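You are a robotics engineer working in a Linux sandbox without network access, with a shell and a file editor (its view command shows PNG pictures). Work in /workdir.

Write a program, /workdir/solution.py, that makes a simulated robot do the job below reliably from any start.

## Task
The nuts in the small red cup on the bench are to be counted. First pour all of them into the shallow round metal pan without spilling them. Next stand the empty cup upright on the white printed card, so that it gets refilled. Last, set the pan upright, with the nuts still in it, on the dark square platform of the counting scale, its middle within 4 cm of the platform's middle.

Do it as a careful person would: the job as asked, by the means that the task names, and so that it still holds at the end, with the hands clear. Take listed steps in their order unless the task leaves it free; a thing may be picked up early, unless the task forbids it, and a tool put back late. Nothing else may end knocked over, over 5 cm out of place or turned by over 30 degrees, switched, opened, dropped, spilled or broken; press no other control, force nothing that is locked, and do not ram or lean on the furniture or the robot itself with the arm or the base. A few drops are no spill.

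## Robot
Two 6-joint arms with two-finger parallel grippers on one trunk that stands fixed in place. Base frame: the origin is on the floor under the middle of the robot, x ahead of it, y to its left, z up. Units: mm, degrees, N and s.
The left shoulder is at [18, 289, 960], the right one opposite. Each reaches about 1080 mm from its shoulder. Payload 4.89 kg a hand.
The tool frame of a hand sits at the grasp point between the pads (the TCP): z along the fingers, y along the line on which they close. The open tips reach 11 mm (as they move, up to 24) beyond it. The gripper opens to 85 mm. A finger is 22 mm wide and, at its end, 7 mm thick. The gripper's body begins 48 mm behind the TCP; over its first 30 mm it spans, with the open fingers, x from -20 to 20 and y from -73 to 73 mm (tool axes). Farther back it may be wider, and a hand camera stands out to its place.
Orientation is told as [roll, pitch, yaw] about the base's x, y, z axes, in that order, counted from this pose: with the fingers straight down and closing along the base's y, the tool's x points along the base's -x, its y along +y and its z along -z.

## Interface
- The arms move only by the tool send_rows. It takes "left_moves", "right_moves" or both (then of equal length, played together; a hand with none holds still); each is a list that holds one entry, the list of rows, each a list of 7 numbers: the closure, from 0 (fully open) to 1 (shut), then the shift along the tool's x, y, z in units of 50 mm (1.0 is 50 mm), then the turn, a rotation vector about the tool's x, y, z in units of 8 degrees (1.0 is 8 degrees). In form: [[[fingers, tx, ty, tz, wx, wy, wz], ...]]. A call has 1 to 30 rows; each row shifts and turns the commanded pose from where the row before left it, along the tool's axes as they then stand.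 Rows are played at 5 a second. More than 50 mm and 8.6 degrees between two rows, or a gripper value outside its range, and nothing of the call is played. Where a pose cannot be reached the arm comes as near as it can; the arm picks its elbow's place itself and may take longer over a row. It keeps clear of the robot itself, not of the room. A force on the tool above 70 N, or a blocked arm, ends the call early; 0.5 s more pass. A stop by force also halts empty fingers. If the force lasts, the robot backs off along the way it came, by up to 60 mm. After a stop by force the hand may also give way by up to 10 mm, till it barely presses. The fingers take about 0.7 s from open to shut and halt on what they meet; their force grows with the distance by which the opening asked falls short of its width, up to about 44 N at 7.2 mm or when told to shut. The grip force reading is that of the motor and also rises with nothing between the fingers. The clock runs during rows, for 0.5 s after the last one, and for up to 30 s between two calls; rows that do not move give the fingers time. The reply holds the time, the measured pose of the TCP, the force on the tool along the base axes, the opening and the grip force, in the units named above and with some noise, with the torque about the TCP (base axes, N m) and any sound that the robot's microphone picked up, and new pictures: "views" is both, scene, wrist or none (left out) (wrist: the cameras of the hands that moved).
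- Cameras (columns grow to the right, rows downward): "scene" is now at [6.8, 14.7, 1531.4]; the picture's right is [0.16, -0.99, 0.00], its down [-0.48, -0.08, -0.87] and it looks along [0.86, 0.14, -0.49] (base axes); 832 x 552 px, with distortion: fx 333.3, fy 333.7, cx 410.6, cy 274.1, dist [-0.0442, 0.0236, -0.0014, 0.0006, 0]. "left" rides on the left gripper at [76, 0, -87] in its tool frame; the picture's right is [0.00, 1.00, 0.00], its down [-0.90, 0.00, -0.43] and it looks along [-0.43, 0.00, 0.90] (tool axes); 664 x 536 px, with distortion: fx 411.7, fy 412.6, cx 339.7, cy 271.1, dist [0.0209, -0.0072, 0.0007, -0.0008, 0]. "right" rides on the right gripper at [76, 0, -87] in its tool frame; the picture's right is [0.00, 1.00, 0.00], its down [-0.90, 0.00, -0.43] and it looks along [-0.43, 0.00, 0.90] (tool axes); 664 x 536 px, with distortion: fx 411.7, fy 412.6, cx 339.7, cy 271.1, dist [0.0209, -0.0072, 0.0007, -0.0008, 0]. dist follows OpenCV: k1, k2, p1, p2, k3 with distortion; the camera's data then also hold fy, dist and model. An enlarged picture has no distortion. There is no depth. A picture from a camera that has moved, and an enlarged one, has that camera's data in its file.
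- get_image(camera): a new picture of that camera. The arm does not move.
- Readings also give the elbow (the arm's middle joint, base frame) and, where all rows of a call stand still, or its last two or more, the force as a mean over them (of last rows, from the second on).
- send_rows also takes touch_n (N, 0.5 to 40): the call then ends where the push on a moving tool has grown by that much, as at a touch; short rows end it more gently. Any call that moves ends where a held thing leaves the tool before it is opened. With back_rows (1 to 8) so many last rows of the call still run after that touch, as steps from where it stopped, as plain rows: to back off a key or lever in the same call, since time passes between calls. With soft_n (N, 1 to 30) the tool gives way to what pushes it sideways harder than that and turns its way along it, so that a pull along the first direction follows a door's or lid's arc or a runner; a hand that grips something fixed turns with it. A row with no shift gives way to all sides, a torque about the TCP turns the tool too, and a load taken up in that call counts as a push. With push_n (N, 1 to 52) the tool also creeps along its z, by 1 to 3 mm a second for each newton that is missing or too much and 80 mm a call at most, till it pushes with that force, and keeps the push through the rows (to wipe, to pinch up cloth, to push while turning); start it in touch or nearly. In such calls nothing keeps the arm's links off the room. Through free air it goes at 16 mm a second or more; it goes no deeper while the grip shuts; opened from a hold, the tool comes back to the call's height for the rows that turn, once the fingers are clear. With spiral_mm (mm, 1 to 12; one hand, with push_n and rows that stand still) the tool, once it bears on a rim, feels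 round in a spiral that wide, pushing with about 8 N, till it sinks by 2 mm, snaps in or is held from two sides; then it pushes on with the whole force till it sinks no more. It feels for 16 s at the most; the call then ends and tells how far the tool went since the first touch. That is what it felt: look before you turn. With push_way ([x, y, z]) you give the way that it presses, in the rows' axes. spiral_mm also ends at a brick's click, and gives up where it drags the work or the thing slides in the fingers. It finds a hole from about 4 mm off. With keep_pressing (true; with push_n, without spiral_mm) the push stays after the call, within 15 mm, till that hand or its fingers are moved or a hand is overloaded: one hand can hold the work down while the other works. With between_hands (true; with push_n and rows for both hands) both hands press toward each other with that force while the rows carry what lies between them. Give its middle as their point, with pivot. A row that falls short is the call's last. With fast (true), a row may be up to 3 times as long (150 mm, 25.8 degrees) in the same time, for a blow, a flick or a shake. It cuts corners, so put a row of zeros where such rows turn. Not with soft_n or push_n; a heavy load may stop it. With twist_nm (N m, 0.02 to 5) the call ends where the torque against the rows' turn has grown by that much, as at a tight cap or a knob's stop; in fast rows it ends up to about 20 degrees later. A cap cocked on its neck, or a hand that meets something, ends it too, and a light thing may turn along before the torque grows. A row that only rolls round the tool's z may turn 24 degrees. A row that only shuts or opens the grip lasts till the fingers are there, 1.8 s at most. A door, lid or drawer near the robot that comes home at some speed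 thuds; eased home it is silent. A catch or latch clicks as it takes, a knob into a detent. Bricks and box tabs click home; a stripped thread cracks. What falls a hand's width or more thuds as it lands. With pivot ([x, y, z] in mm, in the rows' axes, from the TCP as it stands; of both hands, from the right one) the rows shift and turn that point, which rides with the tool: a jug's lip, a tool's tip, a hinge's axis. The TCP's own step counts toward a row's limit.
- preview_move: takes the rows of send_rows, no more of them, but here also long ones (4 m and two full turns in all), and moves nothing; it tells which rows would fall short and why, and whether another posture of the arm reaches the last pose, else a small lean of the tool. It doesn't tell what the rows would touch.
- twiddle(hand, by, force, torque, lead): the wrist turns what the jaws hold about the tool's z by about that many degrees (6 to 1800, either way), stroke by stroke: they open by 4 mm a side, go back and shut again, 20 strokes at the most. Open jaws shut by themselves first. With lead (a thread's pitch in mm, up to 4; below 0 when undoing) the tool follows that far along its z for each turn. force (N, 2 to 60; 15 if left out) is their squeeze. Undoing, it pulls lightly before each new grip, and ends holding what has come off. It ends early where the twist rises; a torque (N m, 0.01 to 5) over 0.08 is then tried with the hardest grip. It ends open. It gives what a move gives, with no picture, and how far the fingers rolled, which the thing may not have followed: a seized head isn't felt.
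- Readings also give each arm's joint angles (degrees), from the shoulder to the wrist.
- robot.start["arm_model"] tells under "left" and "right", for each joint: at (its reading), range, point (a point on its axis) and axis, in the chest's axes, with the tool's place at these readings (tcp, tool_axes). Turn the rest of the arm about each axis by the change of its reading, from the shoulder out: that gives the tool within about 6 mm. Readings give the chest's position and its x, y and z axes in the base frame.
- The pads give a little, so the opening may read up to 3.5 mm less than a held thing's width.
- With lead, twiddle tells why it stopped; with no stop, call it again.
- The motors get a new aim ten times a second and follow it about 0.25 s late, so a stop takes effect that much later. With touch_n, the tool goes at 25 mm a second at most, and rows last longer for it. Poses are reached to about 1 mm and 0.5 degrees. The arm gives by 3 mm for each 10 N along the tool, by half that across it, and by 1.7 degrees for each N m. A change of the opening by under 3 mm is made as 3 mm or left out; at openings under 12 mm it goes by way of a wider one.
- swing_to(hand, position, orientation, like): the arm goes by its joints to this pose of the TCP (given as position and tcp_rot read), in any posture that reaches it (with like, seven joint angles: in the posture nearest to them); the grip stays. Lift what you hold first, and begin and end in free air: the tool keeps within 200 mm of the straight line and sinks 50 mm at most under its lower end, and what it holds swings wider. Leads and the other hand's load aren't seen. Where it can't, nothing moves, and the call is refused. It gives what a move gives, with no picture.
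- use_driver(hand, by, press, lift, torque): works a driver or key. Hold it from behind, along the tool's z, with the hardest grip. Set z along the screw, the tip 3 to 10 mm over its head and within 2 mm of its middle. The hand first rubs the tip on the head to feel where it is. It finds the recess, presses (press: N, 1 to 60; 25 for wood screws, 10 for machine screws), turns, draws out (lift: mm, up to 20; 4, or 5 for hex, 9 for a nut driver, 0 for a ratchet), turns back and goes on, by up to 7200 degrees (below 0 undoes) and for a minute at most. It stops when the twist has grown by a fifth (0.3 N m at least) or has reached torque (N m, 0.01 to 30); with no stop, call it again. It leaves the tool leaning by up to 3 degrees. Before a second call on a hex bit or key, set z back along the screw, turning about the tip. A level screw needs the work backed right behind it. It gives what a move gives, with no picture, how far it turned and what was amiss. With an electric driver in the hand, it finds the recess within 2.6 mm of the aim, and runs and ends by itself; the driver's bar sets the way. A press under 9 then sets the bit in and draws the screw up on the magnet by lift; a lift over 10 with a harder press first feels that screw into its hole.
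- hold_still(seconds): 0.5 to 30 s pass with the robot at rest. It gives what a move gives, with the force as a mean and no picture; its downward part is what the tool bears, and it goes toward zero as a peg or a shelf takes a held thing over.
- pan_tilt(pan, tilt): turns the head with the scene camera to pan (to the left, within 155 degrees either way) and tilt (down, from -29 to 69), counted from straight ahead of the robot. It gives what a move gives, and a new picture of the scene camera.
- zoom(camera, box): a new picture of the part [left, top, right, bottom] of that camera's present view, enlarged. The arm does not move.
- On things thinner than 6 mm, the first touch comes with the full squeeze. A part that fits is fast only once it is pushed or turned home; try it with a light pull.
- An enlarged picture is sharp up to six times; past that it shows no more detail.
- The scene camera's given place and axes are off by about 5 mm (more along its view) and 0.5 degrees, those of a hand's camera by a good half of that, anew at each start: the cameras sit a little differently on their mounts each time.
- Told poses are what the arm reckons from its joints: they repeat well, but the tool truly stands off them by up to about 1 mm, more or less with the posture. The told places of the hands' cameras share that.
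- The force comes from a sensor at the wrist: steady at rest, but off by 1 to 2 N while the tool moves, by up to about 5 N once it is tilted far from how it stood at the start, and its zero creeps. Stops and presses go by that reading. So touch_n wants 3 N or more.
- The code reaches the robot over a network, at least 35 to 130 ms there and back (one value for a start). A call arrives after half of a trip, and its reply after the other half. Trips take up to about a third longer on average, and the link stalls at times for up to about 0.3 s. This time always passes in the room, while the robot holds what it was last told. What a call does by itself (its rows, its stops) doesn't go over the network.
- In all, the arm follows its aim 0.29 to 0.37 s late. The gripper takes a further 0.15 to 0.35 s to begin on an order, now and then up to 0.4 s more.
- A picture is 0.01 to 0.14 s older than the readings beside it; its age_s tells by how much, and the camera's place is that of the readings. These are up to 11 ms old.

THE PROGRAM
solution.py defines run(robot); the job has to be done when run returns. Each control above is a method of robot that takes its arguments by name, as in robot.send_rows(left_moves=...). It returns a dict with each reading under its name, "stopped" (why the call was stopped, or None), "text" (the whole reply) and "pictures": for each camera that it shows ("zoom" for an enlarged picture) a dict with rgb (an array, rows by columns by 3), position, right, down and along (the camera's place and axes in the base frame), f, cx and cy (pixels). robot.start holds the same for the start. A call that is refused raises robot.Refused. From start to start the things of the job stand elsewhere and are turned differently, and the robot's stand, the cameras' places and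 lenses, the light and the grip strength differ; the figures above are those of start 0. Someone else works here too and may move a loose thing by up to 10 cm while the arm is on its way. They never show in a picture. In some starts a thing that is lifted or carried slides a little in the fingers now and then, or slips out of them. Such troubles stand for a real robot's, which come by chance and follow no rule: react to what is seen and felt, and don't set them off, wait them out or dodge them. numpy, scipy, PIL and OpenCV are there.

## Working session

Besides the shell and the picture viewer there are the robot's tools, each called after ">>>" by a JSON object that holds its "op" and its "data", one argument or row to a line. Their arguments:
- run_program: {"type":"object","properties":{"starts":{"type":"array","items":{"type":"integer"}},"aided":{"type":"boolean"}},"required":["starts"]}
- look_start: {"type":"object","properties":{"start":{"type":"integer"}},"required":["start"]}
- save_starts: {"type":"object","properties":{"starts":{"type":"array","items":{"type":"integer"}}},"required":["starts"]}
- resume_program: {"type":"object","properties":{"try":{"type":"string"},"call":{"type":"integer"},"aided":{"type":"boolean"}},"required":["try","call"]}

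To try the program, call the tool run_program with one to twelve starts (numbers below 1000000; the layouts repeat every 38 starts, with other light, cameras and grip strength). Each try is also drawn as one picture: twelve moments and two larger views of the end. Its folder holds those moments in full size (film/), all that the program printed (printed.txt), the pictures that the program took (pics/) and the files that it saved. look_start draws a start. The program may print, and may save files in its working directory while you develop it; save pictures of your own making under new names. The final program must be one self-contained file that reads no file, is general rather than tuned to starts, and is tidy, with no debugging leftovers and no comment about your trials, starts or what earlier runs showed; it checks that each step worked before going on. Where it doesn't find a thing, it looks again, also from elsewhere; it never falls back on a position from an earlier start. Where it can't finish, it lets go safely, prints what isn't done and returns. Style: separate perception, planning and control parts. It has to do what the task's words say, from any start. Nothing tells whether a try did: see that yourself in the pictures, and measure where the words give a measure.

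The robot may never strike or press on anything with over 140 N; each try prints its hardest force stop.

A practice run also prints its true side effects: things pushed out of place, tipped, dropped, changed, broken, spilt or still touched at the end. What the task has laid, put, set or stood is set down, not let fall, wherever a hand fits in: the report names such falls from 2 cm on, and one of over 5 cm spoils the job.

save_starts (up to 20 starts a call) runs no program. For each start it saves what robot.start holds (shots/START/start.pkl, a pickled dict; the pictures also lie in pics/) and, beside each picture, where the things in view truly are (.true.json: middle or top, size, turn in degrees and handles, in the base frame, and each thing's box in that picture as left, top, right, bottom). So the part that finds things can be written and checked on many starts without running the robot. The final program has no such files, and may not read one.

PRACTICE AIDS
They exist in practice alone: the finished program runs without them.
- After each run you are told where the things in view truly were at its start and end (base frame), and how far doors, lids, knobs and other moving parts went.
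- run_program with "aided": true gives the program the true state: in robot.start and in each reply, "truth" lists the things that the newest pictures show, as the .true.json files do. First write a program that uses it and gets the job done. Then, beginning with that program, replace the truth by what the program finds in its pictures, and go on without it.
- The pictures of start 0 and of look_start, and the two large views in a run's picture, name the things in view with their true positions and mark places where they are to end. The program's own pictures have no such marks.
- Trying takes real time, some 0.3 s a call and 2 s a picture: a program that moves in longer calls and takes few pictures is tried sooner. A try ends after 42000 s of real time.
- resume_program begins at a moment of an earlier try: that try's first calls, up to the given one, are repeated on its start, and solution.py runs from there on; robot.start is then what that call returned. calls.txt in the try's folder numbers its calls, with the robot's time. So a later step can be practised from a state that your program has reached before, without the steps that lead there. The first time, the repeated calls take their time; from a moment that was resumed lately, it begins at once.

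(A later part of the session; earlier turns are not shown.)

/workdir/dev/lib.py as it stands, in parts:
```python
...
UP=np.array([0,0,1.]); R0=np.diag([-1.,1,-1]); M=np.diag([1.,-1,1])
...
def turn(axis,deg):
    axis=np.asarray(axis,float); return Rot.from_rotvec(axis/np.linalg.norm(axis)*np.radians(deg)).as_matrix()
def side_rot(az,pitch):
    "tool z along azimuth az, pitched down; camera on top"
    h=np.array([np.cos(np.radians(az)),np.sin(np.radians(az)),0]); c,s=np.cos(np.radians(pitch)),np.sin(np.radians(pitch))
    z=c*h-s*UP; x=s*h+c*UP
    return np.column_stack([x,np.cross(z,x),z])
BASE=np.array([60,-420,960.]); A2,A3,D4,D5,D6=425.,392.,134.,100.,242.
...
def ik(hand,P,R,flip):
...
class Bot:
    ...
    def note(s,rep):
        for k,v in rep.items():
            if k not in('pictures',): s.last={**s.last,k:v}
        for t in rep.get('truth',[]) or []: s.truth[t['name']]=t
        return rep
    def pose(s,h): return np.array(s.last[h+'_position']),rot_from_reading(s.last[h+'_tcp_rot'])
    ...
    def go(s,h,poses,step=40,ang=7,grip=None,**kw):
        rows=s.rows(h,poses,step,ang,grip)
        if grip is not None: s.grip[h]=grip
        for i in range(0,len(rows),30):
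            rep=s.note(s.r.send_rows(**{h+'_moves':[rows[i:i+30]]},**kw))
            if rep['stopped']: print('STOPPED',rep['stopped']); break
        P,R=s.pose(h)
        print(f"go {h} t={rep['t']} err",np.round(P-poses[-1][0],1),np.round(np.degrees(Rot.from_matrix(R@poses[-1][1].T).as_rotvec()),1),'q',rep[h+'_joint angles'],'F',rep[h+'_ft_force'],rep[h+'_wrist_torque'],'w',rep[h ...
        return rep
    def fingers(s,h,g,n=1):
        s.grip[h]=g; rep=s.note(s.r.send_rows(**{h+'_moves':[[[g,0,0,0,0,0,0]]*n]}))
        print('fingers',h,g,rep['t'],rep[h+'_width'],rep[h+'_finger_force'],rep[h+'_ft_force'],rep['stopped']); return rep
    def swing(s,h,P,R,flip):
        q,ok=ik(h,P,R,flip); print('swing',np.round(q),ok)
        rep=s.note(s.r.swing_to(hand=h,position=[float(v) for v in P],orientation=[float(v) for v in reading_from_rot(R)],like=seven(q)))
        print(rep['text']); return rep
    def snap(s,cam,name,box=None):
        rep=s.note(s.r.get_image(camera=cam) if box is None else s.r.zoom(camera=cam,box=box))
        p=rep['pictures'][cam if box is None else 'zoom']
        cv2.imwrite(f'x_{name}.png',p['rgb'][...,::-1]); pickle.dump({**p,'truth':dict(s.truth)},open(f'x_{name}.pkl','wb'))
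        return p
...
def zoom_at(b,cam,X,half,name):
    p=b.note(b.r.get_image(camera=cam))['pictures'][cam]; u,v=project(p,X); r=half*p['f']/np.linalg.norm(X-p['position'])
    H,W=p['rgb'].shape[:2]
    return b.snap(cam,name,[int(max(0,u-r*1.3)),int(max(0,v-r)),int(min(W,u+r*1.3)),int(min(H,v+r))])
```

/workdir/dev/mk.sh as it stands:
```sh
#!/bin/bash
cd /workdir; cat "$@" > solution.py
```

View /workdir/dev/m.png

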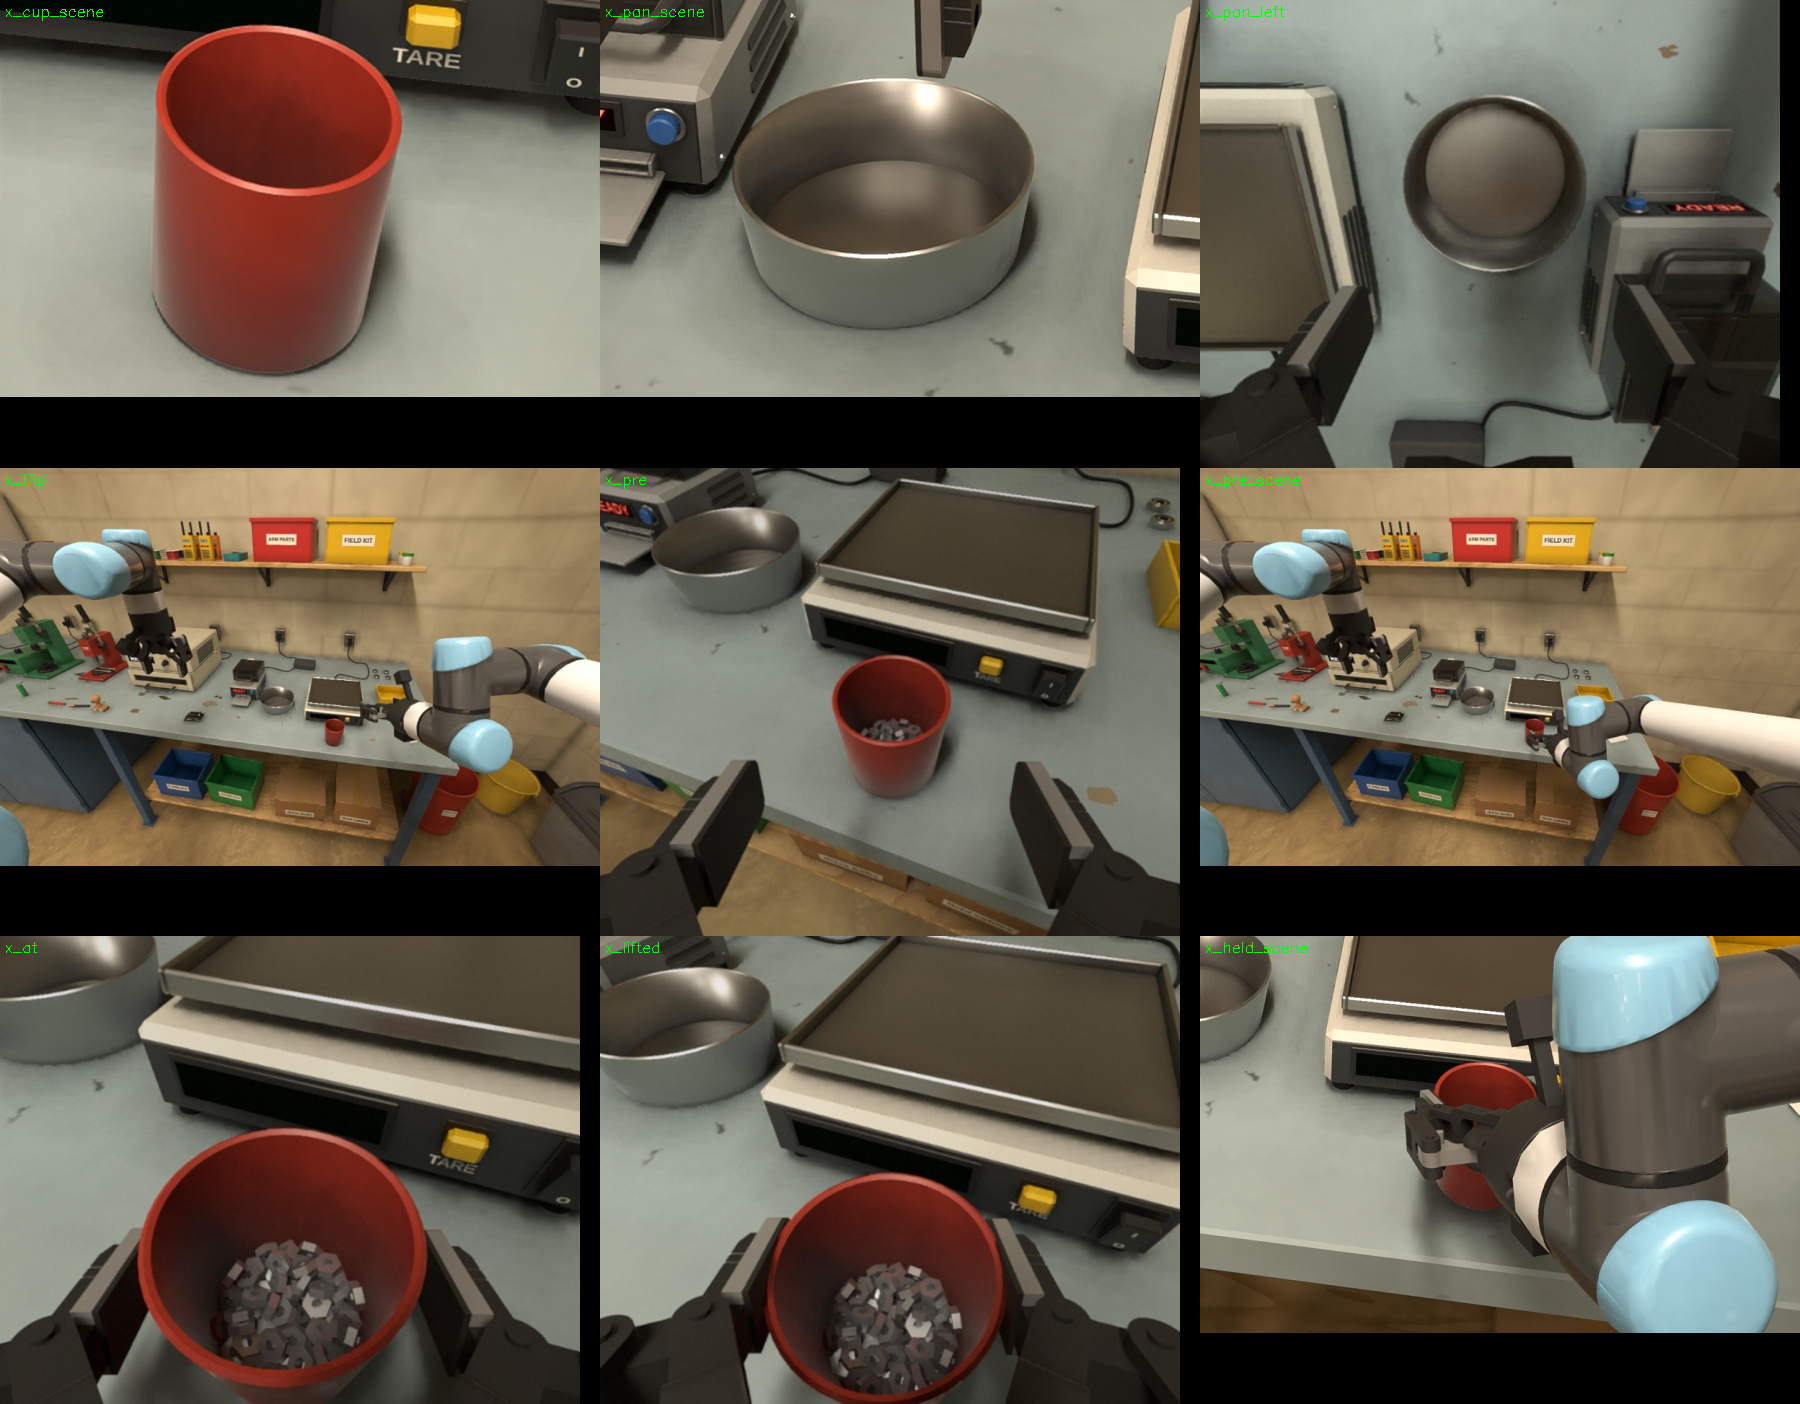

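```bash
cd /workdir; cat > dev/e2.py <<'E'
def run(robot):
    b=Bot(robot)
    def rel(tag):
        P,R=b.pose('right'); c=b.truth['nut cup']
        print('   ',tag,'t',b.last['t'],'cup-tcp',np.round(np.array(c['centre'])-P),'tilt',c['tilt'],'w',b.last['right_width'],'Fz',b.last['right_ft_force'][2],b.last['stopped'],'pan',b.truth['soil pan']['centre'],'card',b.truth['test card']['centre'])
    import builtins
    cup=np.array(b.truth['nut cup']['centre']); pan=np.array(b.truth['soil pan']['centre'])
    b.quiet=True
    b.go('left',[([450,450,1240],R0)])
    R=side_rot(20,15)
    b.swing('right',np.array([520,-130,1150.]),R,True)
    b.note(robot.get_image(camera='scene'))
    for k in range(3):
        cup=np.array(b.truth['nut cup']['centre']); G=cup+[0,0,-3]
        b.go('right',[(G-100*R[:,2]+[0,0,40],R)])
        rel('pre')
        if np.linalg.norm(cup-b.truth['nut cup']['centre'])<2: break
    b.go('right',[(G-60*R[:,2],R),(G,R)],step=15)
    rel('at')
    b.fingers('right',1,1); rel('shut')
    for z in (10,20,40,70,110):
        b.go('right',[(G+[0,0,z],R)],step=10); rel(f'up{z}')
    for y in (80,160,80,0):
        b.go('right',[(G+[0,y,110],R)],step=25); rel(f'side{y}')
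    b.snap('right','held')
E
python3 - <<'E'
s=open('/workdir/dev/lib.py').read()
s=s.replace("        print(f\"go {h}","        if not s.quiet: print(f\"go {h}").replace("s.n=0;","s.n=0; s.quiet=False;").replace("print(rep['text']); return rep","return rep").replace("        print('fingers'","        if not s.quiet: print('fingers'")
open('/workdir/dev/lib.py','w').write(s)
E
dev/mk.sh dev/lib.py dev/e2.py
```

```text
(no output)
```

>>> {"op": "run_program", "data": {
  "starts": [0,1,2,3,4,5],
  "aided": true
}}

```text
start 0: the program ran to its end; ended at 25 s after 16 calls; force stops 0; side effects: nut cup is still touched; picture: runs/004_start0/film.png
truly, at the start (base frame, mm): nut cup middle [661.0, -30.0, 898.0], turned 127.0 degrees; soil pan middle [829.0, 220.0, 885.0], turned 96.0 degrees; test card middle [764.0, -324.0, 861.0], turned -156.0 degrees; counting scale pan top top [870.0, -30.0, 932.0], turned -90.0 degrees
truly, at the end (base frame, mm): nut cup middle [660.0, -30.0, 992.0], turned 123.0 degrees; soil pan middle [829.0, 220.0, 885.0], turned 96.0 degrees; test card middle [764.0, -324.0, 861.0], turned -156.0 degrees; counting scale pan top top [870.0, -30.0, 932.0], turned -90.0 degrees; counting scale switch middle [743.0, -125.0, 896.0], turned to -0.0 degrees (shut 0.0, open 24.0); counting scale pan middle [870.0, -30.0, 931.0], slid to 0.0 (shut -1.0, open 7.0); counting scale middle [870.0, -30.0, 890.0], turned -90.0 degrees; label printer print key middle [839.0, 337.0, 910.0], slid to -0.0 (shut 0.0, open 3.0); parts tray middle [960.0, -300.0, 880.0], turned -88.0 degrees
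truly, parts that move: counting scale switch turns from 0 (shut) to 24 (open) degrees: -0 at the start, -0 to -0 on the way, -0 at the end; counting scale tare key slides from 0 (shut) to 3 (open) mm: -0 at the start, -0 to -0 on the way, -0 at the end; counting scale pan slides from -1 (shut) to 7 (open) mm: 0 at the start, 0 to 0 on the way, 0 at the end; label printer print key slides from 0 (shut) to 3 (open) mm: -0 at the start, -0 to -0 on the way, -0 at the end; label printer lid turns from 0 (shut) to 100 (open) degrees: -0 at the start, -0 to -0 on the way, -0 at the end
swing [ 16.  -9. 110.  -5. -86.  -1.] True
    pre t 8.4 cup-tcp [ 92.  32. -62.] tilt 0 w 85.2 Fz 2.2 None pan [829.0, 220.0, 885.0] card [764.0, -324.0, 861.0]
    at t 11.0 cup-tcp [-0.  0.  3.] tilt 0 w 85.2 Fz 2.8 None pan [829.0, 220.0, 885.0] card [764.0, -324.0, 861.0]
    shut t 13.0 cup-tcp [0. 0. 3.] tilt 0 w 66.0 Fz 2.8 None pan [829.0, 220.0, 885.0] card [764.0, -324.0, 861.0]
    up10 t 14.0 cup-tcp [-0.  0.  3.] tilt 0 w 66.0 Fz 0.7 None pan [829.0, 220.0, 885.0] card [764.0, -324.0, 861.0]
    up20 t 14.8 cup-tcp [-0.  0.  3.] tilt 0 w 66.0 Fz 0.2 None pan [829.0, 220.0, 885.0] card [764.0, -324.0, 861.0]
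    up40 t 16.1 cup-tcp [0. 0. 3.] tilt 1 w 66.0 Fz 0.2 None pan [829.0, 220.0, 885.0] card [764.0, -324.0, 861.0]
    up70 t 17.3 cup-tcp [ -1.  -0. -19.] tilt 0 w 67.2 Fz -0.5 None pan [829.0, 220.0, 885.0] card [764.0, -324.0, 861.0]
    up110 t 18.9 cup-tcp [ -1.  -0. -18.] tilt 0 w 67.2 Fz -0.1 None pan [829.0, 220.0, 885.0] card [764.0, -324.0, 861.0]
    side80 t 20.5 cup-tcp [ -2.  -0. -19.] tilt 0 w 67.2 Fz 0.3 None pan [829.0, 220.0, 885.0] card [764.0, -324.0, 861.0]
    side160 t 21.9 cup-tcp [ -1.  -0. -13.] tilt 0 w 66.4 Fz 0.1 None pan [829.0, 220.0, 885.0] card [764.0, -324.0, 861.0]
    side80 t 23.5 cup-tcp [ -2.   0. -14.] tilt 0 w 66.4 Fz 1.4 None pan [829.0, 220.0, 885.0] card [764.0, -324.0, 861.0]
    side0 t 24.9 cup-tcp [ -1.  -0. -14.] tilt 0 w 66.4 Fz 0.5 None pan [829.0, 220.0, 885.0] card [764.0, -324.0, 861.0]

start 1: the program ran to its end; ended at 25 s after 16 calls; force stops 0; side effects: nut cup is still touched; picture: runs/004_start1/film.png
truly, at the start (base frame, mm): nut cup middle [659.0, -169.0, 898.0], turned -5.0 degrees; soil pan middle [710.0, 200.0, 885.0], turned 0.0 degrees; test card middle [657.0, -344.0, 861.0], turned -142.0 degrees; counting scale pan top top [870.0, -30.0, 932.0], turned -90.0 degrees; counting scale switch middle [743.0, -125.0, 896.0], turned to -0.0 degrees (shut 0.0, open 24.0); counting scale tare key middle [744.0, -80.0, 900.0], slid to -0.0 (shut 0.0, open 3.0)
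truly, at the end (base frame, mm): nut cup middle [660.0, -170.0, 1008.0], turned -5.0 degrees; soil pan middle [710.0, 200.0, 885.0], turned 0.0 degrees; counting scale pan top top [870.0, -30.0, 932.0], turned -90.0 degrees; counting scale switch middle [743.0, -125.0, 896.0], turned to -0.0 degrees (shut 0.0, open 24.0); counting scale tare key middle [744.0, -80.0, 900.0], slid to -0.0 (shut 0.0, open 3.0); counting scale pan middle [870.0, -30.0, 931.0], slid to 0.0 (shut -1.0, open 7.0); counting scale middle [870.0, -30.0, 890.0], turned -90.0 degrees; parts tray middle [960.0, -300.0, 880.0], turned -88.0 degrees
truly, parts that move: counting scale switch turns from 0 (shut) to 24 (open) degrees: -0 at the start, -0 to -0 on the way, -0 at the end; counting scale tare key slides from 0 (shut) to 3 (open) mm: -0 at the start, -0 to -0 on the way, -0 at the end; counting scale pan slides from -1 (shut) to 7 (open) mm: 0 at the start, 0 to 0 on the way, 0 at the end; label printer print key slides from 0 (shut) to 3 (open) mm: -0 at the start, -0 to -0 on the way, -0 at the end
swing [ 16.  -9. 110.  -5. -86.  -1.] True
    pre t 8.2 cup-tcp [ 91.  34. -63.] tilt 0 w 85.2 Fz 2.1 None pan [710.0, 200.0, 885.0] card [657.0, -344.0, 861.0]
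    at t 11.0 cup-tcp [ 0. -0.  4.] tilt 0 w 85.2 Fz 3.0 None pan [710.0, 200.0, 885.0] card [657.0, -344.0, 861.0]
    shut t 13.0 cup-tcp [ 0. -0.  4.] tilt 0 w 65.2 Fz 2.7 None pan [710.0, 200.0, 885.0] card [657.0, -344.0, 861.0]
    up10 t 14.1 cup-tcp [0. 0. 3.] tilt 0 w 65.2 Fz 0.2 None pan [710.0, 200.0, 885.0] card [657.0, -344.0, 861.0]
    up20 t 14.9 cup-tcp [-0.  0.  4.] tilt 0 w 65.2 Fz 0.0 None pan [710.0, 200.0, 885.0] card [657.0, -344.0, 861.0]
    up40 t 16.0 cup-tcp [-0.  0.  3.] tilt 1 w 65.2 Fz 0.7 None pan [710.0, 200.0, 885.0] card [657.0, -344.0, 861.0]
    up70 t 17.5 cup-tcp [ 0. -0.  3.] tilt 0 w 65.2 Fz 0.6 None pan [710.0, 200.0, 885.0] card [657.0, -344.0, 861.0]
    up110 t 19.1 cup-tcp [0. 0. 3.] tilt 0 w 65.2 Fz -0.1 None pan [710.0, 200.0, 885.0] card [657.0, -344.0, 861.0]
    side80 t 20.6 cup-tcp [ 0. -0.  3.] tilt 0 w 65.2 Fz 0.8 None pan [710.0, 200.0, 885.0] card [657.0, -344.0, 861.0]
    side160 t 22.1 cup-tcp [-0.  0.  3.] tilt 0 w 65.2 Fz 1.1 None pan [710.0, 200.0, 885.0] card [657.0, -344.0, 861.0]
    side80 t 23.6 cup-tcp [0. 0. 3.] tilt 0 w 65.2 Fz 0.4 None pan [710.0, 200.0, 885.0] card [657.0, -344.0, 861.0]
    side0 t 25.0 cup-tcp [ 1. -0.  4.] tilt 0 w 65.2 Fz 0.3 None pan [710.0, 200.0, 885.0] card [657.0, -344.0, 861.0]

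start 2: the program ran to its end; ended at 27 s after 16 calls; force stops 0; side effects: nut cup is still touched; picture: runs/004_start2/film.png
truly, at the start (base frame, mm): nut cup middle [583.0, -5.0, 898.0], turned -104.0 degrees; soil pan middle [613.0, 194.0, 885.0], turned -105.0 degrees; test card middle [754.0, -286.0, 861.0], turned -17.0 degrees; counting scale pan top top [820.0, -30.0, 932.0], turned -90.0 degrees; counting scale switch middle [693.0, -125.0, 896.0], turned to -0.0 degrees (shut 0.0, open 24.0)
truly, at the end (base frame, mm): nut cup middle [582.0, -5.0, 1007.0], turned -105.0 degrees; soil pan middle [613.0, 194.0, 885.0], turned -105.0 degrees; test card middle [754.0, -286.0, 861.0], turned -17.0 degrees; counting scale pan top top [820.0, -30.0, 932.0], turned -90.0 degrees; counting scale tare key middle [694.0, -80.0, 900.0], slid to -0.0 (shut 0.0, open 3.0); counting scale switch middle [693.0, -125.0, 896.0], turned to -0.0 degrees (shut 0.0, open 24.0); counting scale pan middle [820.0, -30.0, 931.0], slid to 0.0 (shut -1.0, open 7.0); counting scale middle [820.0, -30.0, 890.0], turned -90.0 degrees; label printer print key middle [789.0, 337.0, 910.0], slid to -0.0 (shut 0.0, open 3.0); pasted circuit board middle [640.0, 540.0, 868.0], turned -85.0 degrees
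truly, parts that move: counting scale switch turns from 0 (shut) to 24 (open) degrees: -0 at the start, -0 to -0 on the way, -0 at the end; counting scale tare key slides from 0 (shut) to 3 (open) mm: -0 at the start, -0 to -0 on the way, -0 at the end; counting scale pan slides from -1 (shut) to 7 (open) mm: 0 at the start, 0 to 0 on the way, 0 at the end; label printer print key slides from 0 (shut) to 3 (open) mm: -0 at the start, -0 to -0 on the way, -0 at the end; label printer lid turns from 0 (shut) to 100 (open) degrees: -0 at the start, -0 to -0 on the way, -0 at the end
swing [ 16.  -9. 110.  -5. -86.  -1.] True
    pre t 8.6 cup-tcp [ 90.  33. -63.] tilt 0 w 85.2 Fz -1.7 None pan [613.0, 194.0, 885.0] card [754.0, -286.0, 861.0]
    at t 11.4 cup-tcp [-1. -0.  3.] tilt 0 w 85.2 Fz -1.7 None pan [613.0, 194.0, 885.0] card [754.0, -286.0, 861.0]
    shut t 13.6 cup-tcp [-0. -0.  3.] tilt 0 w 66.0 Fz -1.5 None pan [613.0, 194.0, 885.0] card [754.0, -286.0, 861.0]
    up10 t 14.8 cup-tcp [-0.  0.  3.] tilt 1 w 66.0 Fz -3.7 None pan [613.0, 194.0, 885.0] card [754.0, -286.0, 861.0]
    up20 t 15.8 cup-tcp [-0.  0.  2.] tilt 1 w 66.0 Fz -3.7 None pan [613.0, 194.0, 885.0] card [754.0, -286.0, 861.0]
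    up40 t 17.3 cup-tcp [-1. -0.  3.] tilt 0 w 66.0 Fz -3.7 None pan [613.0, 194.0, 885.0] card [754.0, -286.0, 861.0]
    up70 t 18.9 cup-tcp [-1.  0.  2.] tilt 0 w 66.0 Fz -4.2 None pan [613.0, 194.0, 885.0] card [754.0, -286.0, 861.0]
    up110 t 20.7 cup-tcp [-0. -0.  2.] tilt 0 w 66.0 Fz -4.0 None pan [613.0, 194.0, 885.0] card [754.0, -286.0, 861.0]
    side80 t 22.3 cup-tcp [-0. -0.  3.] tilt 1 w 66.0 Fz -3.2 None pan [613.0, 194.0, 885.0] card [754.0, -286.0, 861.0]
    side160 t 24.0 cup-tcp [-0. -1.  3.] tilt 0 w 66.0 Fz -3.8 None pan [613.0, 194.0, 885.0] card [754.0, -286.0, 861.0]
    side80 t 25.6 cup-tcp [-0.  0.  2.] tilt 0 w 66.0 Fz -3.6 None pan [613.0, 194.0, 885.0] card [754.0, -286.0, 861.0]
    side0 t 27.2 cup-tcp [-1. -1.  2.] tilt 0 w 66.0 Fz -3.8 None pan [613.0, 194.0, 885.0] card [754.0, -286.0, 861.0]

start 3: the program ran to its end; ended at 25 s after 16 calls; force stops 0; side effects: nut cup is still touched; picture: runs/004_start3/film.png
truly, at the start (base frame, mm): nut cup middle [644.0, -7.0, 898.0], turned -44.0 degrees; soil pan middle [675.0, 245.0, 885.0], turned -5.0 degrees; test card middle [656.0, -314.0, 861.0], turned 167.0 degrees; counting scale pan top top [870.0, 20.0, 932.0], turned -90.0 degrees; label printer print key middle [839.0, 387.0, 910.0], slid to -0.0 (shut 0.0, open 3.0); label printer lid middle [946.0, 430.0, 965.0], turned to -0.0 degrees (shut 0.0, open 100.0); pasted circuit board middle [690.0, 590.0, 868.0], turned -85.0 degrees
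truly, at the end (base frame, mm): nut cup middle [643.0, -7.0, 1007.0], turned -44.0 degrees; soil pan middle [675.0, 245.0, 885.0], turned -5.0 degrees; test card middle [656.0, -314.0, 861.0], turned 167.0 degrees; counting scale pan top top [870.0, 20.0, 932.0], turned -90.0 degrees; counting scale tare key middle [744.0, -30.0, 900.0], slid to -0.0 (shut 0.0, open 3.0); counting scale switch middle [743.0, -75.0, 896.0], turned to -0.0 degrees (shut 0.0, open 24.0); counting scale pan middle [870.0, 20.0, 931.0], slid to 0.0 (shut -1.0, open 7.0); counting scale middle [870.0, 20.0, 890.0], turned -90.0 degrees; parts tray middle [960.0, -250.0, 880.0], turned -88.0 degrees; label printer print key middle [839.0, 387.0, 910.0], slid to -0.0 (shut 0.0, open 3.0)
truly, parts that move: label printer print key slides from 0 (shut) to 3 (open) mm: -0 at the start, -0 to -0 on the way, -0 at the end; label printer lid turns from 0 (shut) to 100 (open) degrees: -0 at the start, -0 to -0 on the way, -0 at the end; counting scale switch turns from 0 (shut) to 24 (open) degrees: -0 at the start, -0 to -0 on the way, -0 at the end; counting scale tare key slides from 0 (shut) to 3 (open) mm: -0 at the start, -0 to -0 on the way, -0 at the end; counting scale pan slides from -1 (shut) to 7 (open) mm: 0 at the start, 0 to 0 on the way, 0 at the end
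swing [ 16.  -9. 110.  -5. -86.  -1.] True
    pre t 8.1 cup-tcp [ 91.  33. -63.] tilt 0 w 85.3 Fz 0.9 None pan [675.0, 245.0, 885.0] card [656.0, -314.0, 861.0]
    at t 10.8 cup-tcp [-1.  0.  2.] tilt 0 w 85.3 Fz 0.3 None pan [675.0, 245.0, 885.0] card [656.0, -314.0, 861.0]
    shut t 12.8 cup-tcp [-0. -0.  2.] tilt 0 w 66.7 Fz 0.2 None pan [675.0, 245.0, 885.0] card [656.0, -314.0, 861.0]
    up10 t 13.7 cup-tcp [-1. -0.  2.] tilt 0 w 66.7 Fz -1.4 None pan [675.0, 245.0, 885.0] card [656.0, -314.0, 861.0]
    up20 t 14.7 cup-tcp [-0.  1.  2.] tilt 0 w 66.7 Fz -1.7 None pan [675.0, 245.0, 885.0] card [656.0, -314.0, 861.0]
    up40 t 15.9 cup-tcp [-0.  0.  2.] tilt 0 w 66.7 Fz -1.6 None pan [675.0, 245.0, 885.0] card [656.0, -314.0, 861.0]
    up70 t 17.2 cup-tcp [-0. -0.  2.] tilt 0 w 66.7 Fz -1.9 None pan [675.0, 245.0, 885.0] card [656.0, -314.0, 861.0]
    up110 t 18.7 cup-tcp [-0.  0.  3.] tilt 0 w 66.7 Fz -1.5 None pan [675.0, 245.0, 885.0] card [656.0, -314.0, 861.0]
    side80 t 20.1 cup-tcp [-0.  0.  3.] tilt 0 w 66.7 Fz -1.3 None pan [675.0, 245.0, 885.0] card [656.0, -314.0, 861.0]
    side160 t 21.6 cup-tcp [-1.  1.  2.] tilt 0 w 66.7 Fz -1.4 None pan [675.0, 245.0, 885.0] card [656.0, -314.0, 861.0]
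    side80 t 23.2 cup-tcp [-1.  1.  2.] tilt 0 w 66.7 Fz -1.0 None pan [675.0, 245.0, 885.0] card [656.0, -314.0, 861.0]
    side0 t 24.6 cup-tcp [-1. -0.  2.] tilt 0 w 66.7 Fz -1.2 None pan [675.0, 245.0, 885.0] card [656.0, -314.0, 861.0]

start 4: the program ran to its end; ended at 25 s after 16 calls; force stops 0; side effects: nut cup is still touched; picture: runs/004_start4/film.png
truly, at the start (base frame, mm): nut cup middle [683.0, -13.0, 898.0], turned -119.0 degrees; soil pan middle [783.0, 211.0, 885.0], turned 15.0 degrees; test card middle [708.0, -152.0, 861.0], turned 25.0 degrees; counting scale pan top top [920.0, -30.0, 932.0], turned -90.0 degrees
truly, at the end (base frame, mm): nut cup middle [683.0, -13.0, 1007.0], turned -119.0 degrees; soil pan middle [783.0, 211.0, 885.0], turned 15.0 degrees; test card middle [708.0, -152.0, 861.0], turned 25.0 degrees; counting scale pan top top [920.0, -30.0, 932.0], turned -90.0 degrees; counting scale tare key middle [794.0, -80.0, 900.0], slid to -0.0 (shut 0.0, open 3.0); counting scale switch middle [793.0, -125.0, 896.0], turned to -0.0 degrees (shut 0.0, open 24.0); counting scale pan middle [920.0, -30.0, 931.0], slid to 0.0 (shut -1.0, open 7.0); counting scale middle [920.0, -30.0, 890.0], turned -90.0 degrees; label printer print key middle [889.0, 337.0, 910.0], slid to -0.0 (shut 0.0, open 3.0)
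truly, parts that move: counting scale switch turns from 0 (shut) to 24 (open) degrees: -0 at the start, -0 to -0 on the way, -0 at the end; counting scale tare key slides from 0 (shut) to 3 (open) mm: -0 at the start, -0 to -0 on the way, -0 at the end; counting scale pan slides from -1 (shut) to 7 (open) mm: 0 at the start, 0 to 0 on the way, 0 at the end; label printer print key slides from 0 (shut) to 3 (open) mm: -0 at the start, -0 to -0 on the way, -0 at the end; label printer lid turns from 0 (shut) to 100 (open) degrees: -0 at the start, -0 to -0 on the way, -0 at the end
swing [ 16.  -9. 110.  -5. -86.  -1.] True
    pre t 8.3 cup-tcp [ 91.  32. -62.] tilt 0 w 85.1 Fz 0.2 None pan [783.0, 211.0, 885.0] card [708.0, -152.0, 861.0]
    at t 11.0 cup-tcp [-0.  0.  3.] tilt 0 w 85.1 Fz 0.2 None pan [783.0, 211.0, 885.0] card [708.0, -152.0, 861.0]
    shut t 13.1 cup-tcp [0. 0. 3.] tilt 0 w 66.9 Fz 0.4 None pan [783.0, 211.0, 885.0] card [708.0, -152.0, 861.0]
    up10 t 14.0 cup-tcp [0. 0. 2.] tilt 0 w 66.9 Fz -2.0 None pan [783.0, 211.0, 885.0] card [708.0, -152.0, 861.0]
    up20 t 15.1 cup-tcp [-0.  0.  2.] tilt 0 w 66.9 Fz -2.2 None pan [783.0, 211.0, 885.0] card [708.0, -152.0, 861.0]
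    up40 t 16.2 cup-tcp [0. 0. 2.] tilt 0 w 66.9 Fz -2.4 None pan [783.0, 211.0, 885.0] card [708.0, -152.0, 861.0]
    up70 t 17.7 cup-tcp [0. 0. 3.] tilt 0 w 66.9 Fz -2.2 None pan [783.0, 211.0, 885.0] card [708.0, -152.0, 861.0]
    up110 t 19.2 cup-tcp [0. 0. 2.] tilt 0 w 66.9 Fz -1.7 None pan [783.0, 211.0, 885.0] card [708.0, -152.0, 861.0]
    side80 t 20.7 cup-tcp [ 0. -0.  3.] tilt 0 w 66.9 Fz -1.7 None pan [783.0, 211.0, 885.0] card [708.0, -152.0, 861.0]
    side160 t 22.1 cup-tcp [1. 0. 3.] tilt 1 w 66.9 Fz -1.8 None pan [783.0, 211.0, 885.0] card [708.0, -152.0, 861.0]
    side80 t 23.6 cup-tcp [0. 0. 2.] tilt 0 w 66.9 Fz -1.5 None pan [783.0, 211.0, 885.0] card [708.0, -152.0, 861.0]
    side0 t 25.1 cup-tcp [0. 0. 2.] tilt 0 w 66.9 Fz -1.9 None pan [783.0, 211.0, 885.0] card [708.0, -152.0, 861.0]

start 5: the program ran to its end; ended at 26 s after 16 calls; force stops 0; side effects: nut cup is still touched; picture: runs/004_start5/film.png
truly, at the start (base frame, mm): nut cup middle [672.0, -77.0, 898.0], turned -33.0 degrees; soil pan middle [657.0, 197.0, 885.0], turned -3.0 degrees; test card middle [820.0, -265.0, 861.0], turned -171.0 degrees; counting scale pan top top [870.0, -30.0, 932.0], turned -90.0 degrees; counting scale switch middle [743.0, -125.0, 896.0], turned to -0.0 degrees (shut 0.0, open 24.0); counting scale tare key middle [744.0, -80.0, 900.0], slid to -0.0 (shut 0.0, open 3.0)
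truly, at the end (base frame, mm): nut cup middle [672.0, -76.0, 1009.0], turned -32.0 degrees; soil pan middle [657.0, 197.0, 885.0], turned -3.0 degrees; test card middle [820.0, -265.0, 861.0], turned -171.0 degrees; counting scale pan top top [870.0, -30.0, 932.0], turned -90.0 degrees; counting scale tare key middle [744.0, -80.0, 900.0], slid to -0.0 (shut 0.0, open 3.0); counting scale switch middle [743.0, -125.0, 896.0], turned to -0.0 degrees (shut 0.0, open 24.0); counting scale pan middle [870.0, -30.0, 931.0], slid to 0.0 (shut -1.0, open 7.0); counting scale middle [870.0, -30.0, 890.0], turned -90.0 degrees; parts tray middle [960.0, -300.0, 880.0], turned -88.0 degrees
truly, parts that move: counting scale switch turns from 0 (shut) to 24 (open) degrees: -0 at the start, -0 to -0 on the way, -0 at the end; counting scale tare key slides from 0 (shut) to 3 (open) mm: -0 at the start, -0 to -0 on the way, -0 at the end; counting scale pan slides from -1 (shut) to 7 (open) mm: 0 at the start, 0 to 0 on the way, 0 at the end; label printer print key slides from 0 (shut) to 3 (open) mm: -0 at the start, -0 to -0 on the way, -0 at the end; label printer lid turns from 0 (shut) to 100 (open) degrees: -0 at the start, -0 to -0 on the way, -0 at the end
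swing [ 16.  -9. 110.  -5. -86.  -1.] True
    pre t 8.3 cup-tcp [ 90.  33. -63.] tilt 0 w 85.1 Fz -2.2 None pan [657.0, 197.0, 885.0] card [820.0, -265.0, 861.0]
    at t 11.1 cup-tcp [0. 0. 4.] tilt 0 w 85.1 Fz -2.7 None pan [657.0, 197.0, 885.0] card [820.0, -265.0, 861.0]
    shut t 13.1 cup-tcp [0. 2. 4.] tilt 0 w 65.2 Fz -2.0 None pan [657.0, 197.0, 885.0] card [820.0, -265.0, 861.0]
    up10 t 14.2 cup-tcp [0. 2. 3.] tilt 0 w 65.2 Fz -4.1 None pan [657.0, 197.0, 885.0] card [820.0, -265.0, 861.0]
    up20 t 15.4 cup-tcp [0. 2. 4.] tilt 1 w 65.2 Fz -4.6 None pan [657.0, 197.0, 885.0] card [820.0, -265.0, 861.0]
    up40 t 16.5 cup-tcp [-0.  2.  3.] tilt 0 w 65.2 Fz -4.9 None pan [657.0, 197.0, 885.0] card [820.0, -265.0, 861.0]
    up70 t 18.0 cup-tcp [0. 2. 3.] tilt 0 w 65.2 Fz -4.7 None pan [657.0, 197.0, 885.0] card [820.0, -265.0, 861.0]
    up110 t 19.6 cup-tcp [0. 2. 3.] tilt 0 w 65.2 Fz -5.0 None pan [657.0, 197.0, 885.0] card [820.0, -265.0, 861.0]
    side80 t 21.1 cup-tcp [-0.  2.  4.] tilt 0 w 65.2 Fz -4.6 None pan [657.0, 197.0, 885.0] card [820.0, -265.0, 861.0]
    side160 t 22.6 cup-tcp [-1.  2.  3.] tilt 0 w 65.2 Fz -4.7 None pan [657.0, 197.0, 885.0] card [820.0, -265.0, 861.0]
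    side80 t 24.2 cup-tcp [-0.  2.  4.] tilt 1 w 65.2 Fz -4.3 None pan [657.0, 197.0, 885.0] card [820.0, -265.0, 861.0]
    side0 t 25.7 cup-tcp [-0.  2.  3.] tilt 0 w 65.2 Fz -4.8 None pan [657.0, 197.0, 885.0] card [820.0, -265.0, 861.0]
```

```bash
cd /workdir; cat >> dev/lib.py <<'E'
def pour_pose(lip,gamma,psi,theta,pitch,depth):
    "depth: TCP below the rim"
    p=np.array([np.cos(np.radians(gamma)),np.sin(np.radians(gamma)),0]); T=turn(np.cross(UP,p),theta)
    return np.asarray(lip,float)-T@(35*p+depth*UP), T@side_rot(gamma-psi,pitch)
E
cat > dev/e3.py <<'E'
def run(robot):
    b=Bot(robot); b.quiet=True; b.grip['right']=1.
    robot.pan_tilt(pan=5,tilt=40)
    b.note(robot.get_image(camera='scene'))
    pan=np.array([710,200,860.]); g,psi=85,45
    p=np.array([np.cos(np.radians(g)),np.sin(np.radians(g)),0])
    def at(th): return pour_pose(pan-20*p+UP*(68+max(0,80*np.cos(np.radians(th)))),g,psi,th,15,40)
    b.go('right',[at(0)],step=25)
    b.go('right',[at(t) for t in range(5,61,5)])
    last=60
    for th in (70,80,90,100,110,120,130):
        b.go('right',[at(t) for t in np.arange(last+2,th+1,2)],views='wrist'); last=th
        r=b.note(robot.hold_still(seconds=1))
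        print(th,r['right_mean force'],r['right_joint angles'],[l for l in r['text'].split('\n') if 'sound' in l or 'hear' in l], list(r.keys()) if th==70 else '')
        b.snap('right',f'w{th}')
        if th in(90,110,130): zoom_at(b,'scene',pan+[0,0,70],130,f's{th}')
    b.go('right',[at(t) for t in range(125,-1,-5)])
    b.snap('right','end')
    zoom_at(b,'scene',pan+[0,0,70],130,f'send')
E
dev/mk.sh dev/lib.py dev/e3.py
```

```text
(no output)
```

>>> {"op": "resume_program", "data": {
  "try": "runs/004_start1",
  "call": 16,
  "aided": true
}}

```text
start 1: the program ran to its end; ended at 53 s after 36 calls; force stops 0; side effects: nut cup is still touched; picture: runs/005_start1/film.png
truly, at the start (base frame, mm): nut cup middle [659.0, -169.0, 898.0], turned -5.0 degrees; soil pan middle [710.0, 200.0, 885.0], turned 0.0 degrees; test card middle [657.0, -344.0, 861.0], turned -142.0 degrees; counting scale pan top top [870.0, -30.0, 932.0], turned -90.0 degrees; counting scale switch middle [743.0, -125.0, 896.0], turned to -0.0 degrees (shut 0.0, open 24.0); counting scale tare key middle [744.0, -80.0, 900.0], slid to -0.0 (shut 0.0, open 3.0)
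truly, at the end (base frame, mm): nut cup middle [704.0, 135.0, 964.0], turned 12.0 degrees; soil pan middle [710.0, 200.0, 885.0], turned 0.0 degrees; counting scale pan top top [870.0, -30.0, 932.0], turned -90.0 degrees; counting scale tare key middle [744.0, -80.0, 900.0], slid to -0.0 (shut 0.0, open 3.0); counting scale pan middle [870.0, -30.0, 931.0], slid to 0.0 (shut -1.0, open 7.0); counting scale middle [870.0, -30.0, 890.0], turned -90.0 degrees; label printer print key middle [839.0, 337.0, 910.0], slid to -0.0 (shut 0.0, open 3.0); counting scale switch middle [743.0, -125.0, 896.0], turned to -0.0 degrees (shut 0.0, open 24.0); label printer middle [899.0, 380.0, 902.0], turned -90.0 degrees; label printer lid middle [946.0, 380.0, 965.0], turned to -0.0 degrees (shut 0.0, open 100.0); pasted circuit board middle [690.0, 540.0, 868.0], turned -85.0 degrees
truly, parts that move: counting scale switch turns from 0 (shut) to 24 (open) degrees: -0 at the start, -0 to -0 on the way, -0 at the end; counting scale tare key slides from 0 (shut) to 3 (open) mm: -0 at the start, -0 to -0 on the way, -0 at the end; counting scale pan slides from -1 (shut) to 7 (open) mm: 0 at the start, 0 to 0 on the way, 0 at the end; label printer print key slides from 0 (shut) to 3 (open) mm: -0 at the start, -0 to -0 on the way, -0 at the end; label printer lid turns from 0 (shut) to 100 (open) degrees: -0 at the start, -0 to -0 on the way, -0 at the end
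70 [-0.68, -1.4, -0.2] [37.2, 70.2, 0.0, 3.2, -66.8, -111.1, -37.0] [] ['stopped', 'text', 't', 'left_position', 'left_tcp_rot', 'left_ft_force', 'left_mean force', 'left_wrist_torque', 'left_width', 'left_finger_force', 'left_joint angles', 'left_elbow', 'right_position', 'right_tcp_rot', 'right_ft_force', 'right_mean force', 'right_wrist_torque', 'right_width', 'right_finger_force', 'right_joint angles', 'right_elbow', 'chest position', 'chest axes', 'head pan, tilt', 'truth', 'pictures']
80 [-0.72, -1.39, -0.19] [37.2, 70.2, 0.0, 3.2, -66.8, -111.1, -37.0] [] 
90 [-0.73, -1.4, -0.18] [37.2, 70.2, 0.0, 3.2, -66.8, -111.1, -37.0] [] 
100 [-0.68, -1.36, -0.19] [37.2, 70.2, 0.0, 3.2, -66.8, -111.1, -37.0] [] 
110 [-0.72, -1.4, -0.19] [37.2, 70.2, 0.0, 3.2, -66.8, -111.1, -37.0] [] 
120 [-0.71, -1.41, -0.2] [37.2, 70.2, 0.0, 3.2, -66.8, -111.1, -37.0] [] 
130 [-0.66, -1.39, -0.13] [37.2, 70.2, 0.0, 3.2, -66.8, -111.1, -37.0] []
```

```bash
cd /workdir; cat > dev/truth.py <<'E'
import json, numpy as np
def layout(s):
    T={}
    for c in ['scene','left','right']:
        for t in json.load(open(f'/workdir/shots/{s}/pics/000_{c}.true.json'))['things']: T[t['name']]=t
    return dict(cup=np.array(T['nut cup']['centre']),pan=np.array(T['soil pan']['centre']),card=np.array(T['test card']['centre']),card_yaw=T['test card']['yaw'],scale=np.array(T['counting scale pan top']['top']))
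E
cat > dev/feas.py <<'E'
import sys; sys.path.insert(0,'/workdir/dev')
from lib import *; from truth import layout
def Rz(a):
    a=np.radians(a); c,s=np.cos(a),np.sin(a); o=0*a
    return np.stack([np.stack([c,-s,o],-1),np.stack([s,c,o],-1),np.stack([o,o,o+1],-1)],-2)
TH=np.arange(0,131,10.); GA=np.arange(-180,180,10.)
def links(hand,q):
    q=np.radians(q); o=0*q[...,0]
    u=np.stack([np.cos(q[...,0]),np.sin(q[...,0]),o],-1); n=np.stack([-np.sin(q[...,0]),np.cos(q[...,0]),o],-1)
    d=lambda a: np.sin(a)[...,None]*u+np.cos(a)[...,None]*UP
    el=BASE+A2*d(q[...,1])+7*n; w1=el+A3*d(q[...,1]+q[...,2]); w2=w1+127*n
    al=q[...,3]-q[...,1]-q[...,2]; w3=w2+100*d(np.pi/2-al)
    pts=np.stack([el,(el+w1)/2,w1-20*n,w1+50*n,w2,w3],-2)
    return pts@M if hand=='left' else pts
def study(hand,pan,pitch,psi,flip,zl=65):
    PR=[pour_pose([-20,0,zl+max(0,80*np.cos(np.radians(t)))],0,psi,t,pitch,38) for t in TH]
    P=np.array([p for p,_ in PR]); R=np.array([r for _,r in PR])
    Z=Rz(GA); Pw=np.einsum('gij,tj->gti',Z,P)+[pan[0],pan[1],860]; Rw=np.einsum('gij,tjk->gtik',Z,R)
    q,ok=ik(hand,Pw,Rw,flip)
    low=links(hand,q)[...,2].min(-1)-45-860
    ok=ok&(q[...,2]>12)&(np.abs(q[...,4])>15)&(np.abs(q[...,4])<150)&(low>30)
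    cont=np.abs(np.diff(q,axis=1)).max((1,2))<45
    return ok,cont,q,low
if __name__=='__main__':
  for hand in('right','left'):
    for flip in(True,False):
      for pitch in(15,25):
        for psi in(-90,-60,-45,-30,0,30,45,60,90):
            n=[];n2=[]
            for s in range(38):
                ok,cont,q,low=study(hand,layout(s)['pan'],pitch,psi,flip)
                n.append((ok.all(1)&cont).sum()); n2.append(ok.any(0).all())
            n=np.array(n)
            print(hand,flip,pitch,psi,'fixed az:',(n>0).sum(),'median n',np.median(n),' any az:',sum(n2))
E
python3 dev/feas.py | awk '$7>0 || $NF>0'
```

```text
right True 15 -90 fixed az: 37 median n 7.0  any az: 37
right True 15 -60 fixed az: 25 median n 1.5  any az: 25
right True 15 -45 fixed az: 4 median n 0.0  any az: 7
right True 15 45 fixed az: 6 median n 0.0  any az: 7
right True 15 60 fixed az: 25 median n 2.0  any az: 26
right True 15 90 fixed az: 37 median n 7.0  any az: 37
right True 25 -60 fixed az: 16 median n 0.0  any az: 16
right True 25 -45 fixed az: 3 median n 0.0  any az: 4
right True 25 45 fixed az: 4 median n 0.0  any az: 5
right True 25 60 fixed az: 17 median n 0.0  any az: 17
right False 15 -60 fixed az: 2 median n 0.0  any az: 37
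right False 15 -45 fixed az: 35 median n 2.0  any az: 37
right False 15 -30 fixed az: 32 median n 2.0  any az: 37
right False 15 0 fixed az: 2 median n 0.0  any az: 7
right False 15 30 fixed az: 32 median n 3.0  any az: 36
right False 15 45 fixed az: 37 median n 5.0  any az: 37
right False 15 60 fixed az: 0 median n 0.0  any az: 32
right False 25 -60 fixed az: 0 median n 0.0  any az: 2
right False 25 -45 fixed az: 37 median n 3.0  any az: 37
right False 25 -30 fixed az: 31 median n 2.0  any az: 34
right False 25 0 fixed az: 0 median n 0.0  any az: 7
right False 25 30 fixed az: 31 median n 1.0  any az: 34
right False 25 45 fixed az: 32 median n 1.0  any az: 36
left True 15 -90 fixed az: 38 median n 10.0  any az: 38
left True 15 -60 fixed az: 38 median n 5.0  any az: 38
left True 15 -45 fixed az: 38 median n 3.0  any az: 38
left True 15 -30 fixed az: 34 median n 1.0  any az: 36
left True 15 0 fixed az: 3 median n 0.0  any az: 23
left True 15 30 fixed az: 2 median n 0.0  any az: 36
left True 15 45 fixed az: 38 median n 3.0  any az: 38
left True 15 60 fixed az: 38 median n 4.0  any az: 38
left True 15 90 fixed az: 38 median n 9.0  any az: 38
left True 25 -60 fixed az: 38 median n 4.0  any az: 38
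left True 25 -45 fixed az: 38 median n 2.0  any az: 38
left True 25 -30 fixed az: 4 median n 0.0  any az: 34
left True 25 0 fixed az: 2 median n 0.0  any az: 25
left True 25 30 fixed az: 7 median n 0.0  any az: 35
left True 25 45 fixed az: 38 median n 2.0  any az: 38
left True 25 60 fixed az: 38 median n 4.0  any az: 38
left False 15 -90 fixed az: 31 median n 2.0  any az: 31
left False 15 -60 fixed az: 32 median n 2.0  any az: 38
left False 15 -45 fixed az: 38 median n 10.0  any az: 38
left False 15 -30 fixed az: 38 median n 9.0  any az: 38
left False 15 0 fixed az: 38 median n 12.0  any az: 38
left False 15 30 fixed az: 38 median n 6.0  any az: 38
left False 15 45 fixed az: 38 median n 6.0  any az: 38
left False 15 60 fixed az: 37 median n 5.0  any az: 38
left False 15 90 fixed az: 36 median n 5.0  any az: 36
left False 25 -60 fixed az: 30 median n 1.0  any az: 35
left False 25 -45 fixed az: 38 median n 2.0  any az: 38
left False 25 -30 fixed az: 38 median n 8.0  any az: 38
left False 25 0 fixed az: 36 median n 9.0  any az: 38
left False 25 30 fixed az: 38 median n 8.5  any az: 38
left False 25 45 fixed az: 38 median n 6.0  any az: 38
left False 25 60 fixed az: 36 median n 5.0  any az: 38
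```

```bash
cd /workdir; python3 - <<'E'
import sys; sys.path.insert(0,'dev')
from feas import *
for psi in (75,-75):
    ok,cont,q,low=study('right',[710,200],15,psi,True)
    for i in np.where(ok.all(1)&cont)[0]: print(psi,GA[i],np.round(q[i,[0,9,13]]).astype(int).tolist(),np.round(low[i].min()))
E
sed -i 's/g,psi=85,45/g,psi=110,75/; s/68+max/85+max/; s/, list(r.keys()) if th==70 else ..)/)/' dev/e3.py; dev/mk.sh dev/lib.py dev/e3.py
```

```text
75 100.0 [[34, 44, 67, 6, -99, 2], [43, 59, 42, -11, -137, -78], [47, 61, 40, 9, -148, -130]] 77.0
75 110.0 [[30, 43, 68, 6, -85, -1], [40, 53, 52, -3, -125, -84], [45, 55, 53, 16, -136, -131]] 77.0
75 120.0 [[27, 45, 65, 4, -72, -5], [37, 49, 58, 2, -112, -88], [42, 51, 61, 20, -123, -131]] 77.0
75 130.0 [[24, 48, 60, 0, -60, -9], [34, 48, 61, 4, -99, -92], [39, 48, 67, 23, -110, -132]] 77.0
75 140.0 [[21, 53, 50, -7, -48, -14], [30, 48, 61, 5, -86, -95], [35, 46, 70, 25, -96, -132]] 77.0
75 150.0 [[19, 62, 34, -20, -37, -21], [27, 49, 58, 3, -73, -98], [32, 45, 71, 25, -83, -132]] 77.0
-75 -70.0 [[48, 68, 21, -21, -132, 14], [40, 51, 55, 2, -94, 95], [35, 46, 70, 25, -84, 132]] 77.0
-75 -60.0 [[46, 57, 43, -8, -120, 9], [36, 49, 60, 4, -81, 92], [32, 46, 71, 25, -71, 132]] 77.0
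-75 -50.0 [[43, 51, 55, 0, -108, 5], [33, 48, 61, 3, -68, 88], [28, 46, 70, 24, -57, 131]] 77.0
-75 -40.0 [[40, 47, 62, 4, -95, 1], [30, 49, 60, 1, -55, 84], [25, 48, 66, 22, -44, 131]] 77.0
-75 -30.0 [[36, 44, 66, 6, -81, -2], [27, 52, 55, -5, -43, 78], [23, 52, 59, 18, -32, 130]] 77.0
-75 -20.0 [[32, 44, 68, 5, -68, -6], [24, 57, 45, -16, -32, 69], [21, 57, 49, 12, -20, 128]] 77.0
```

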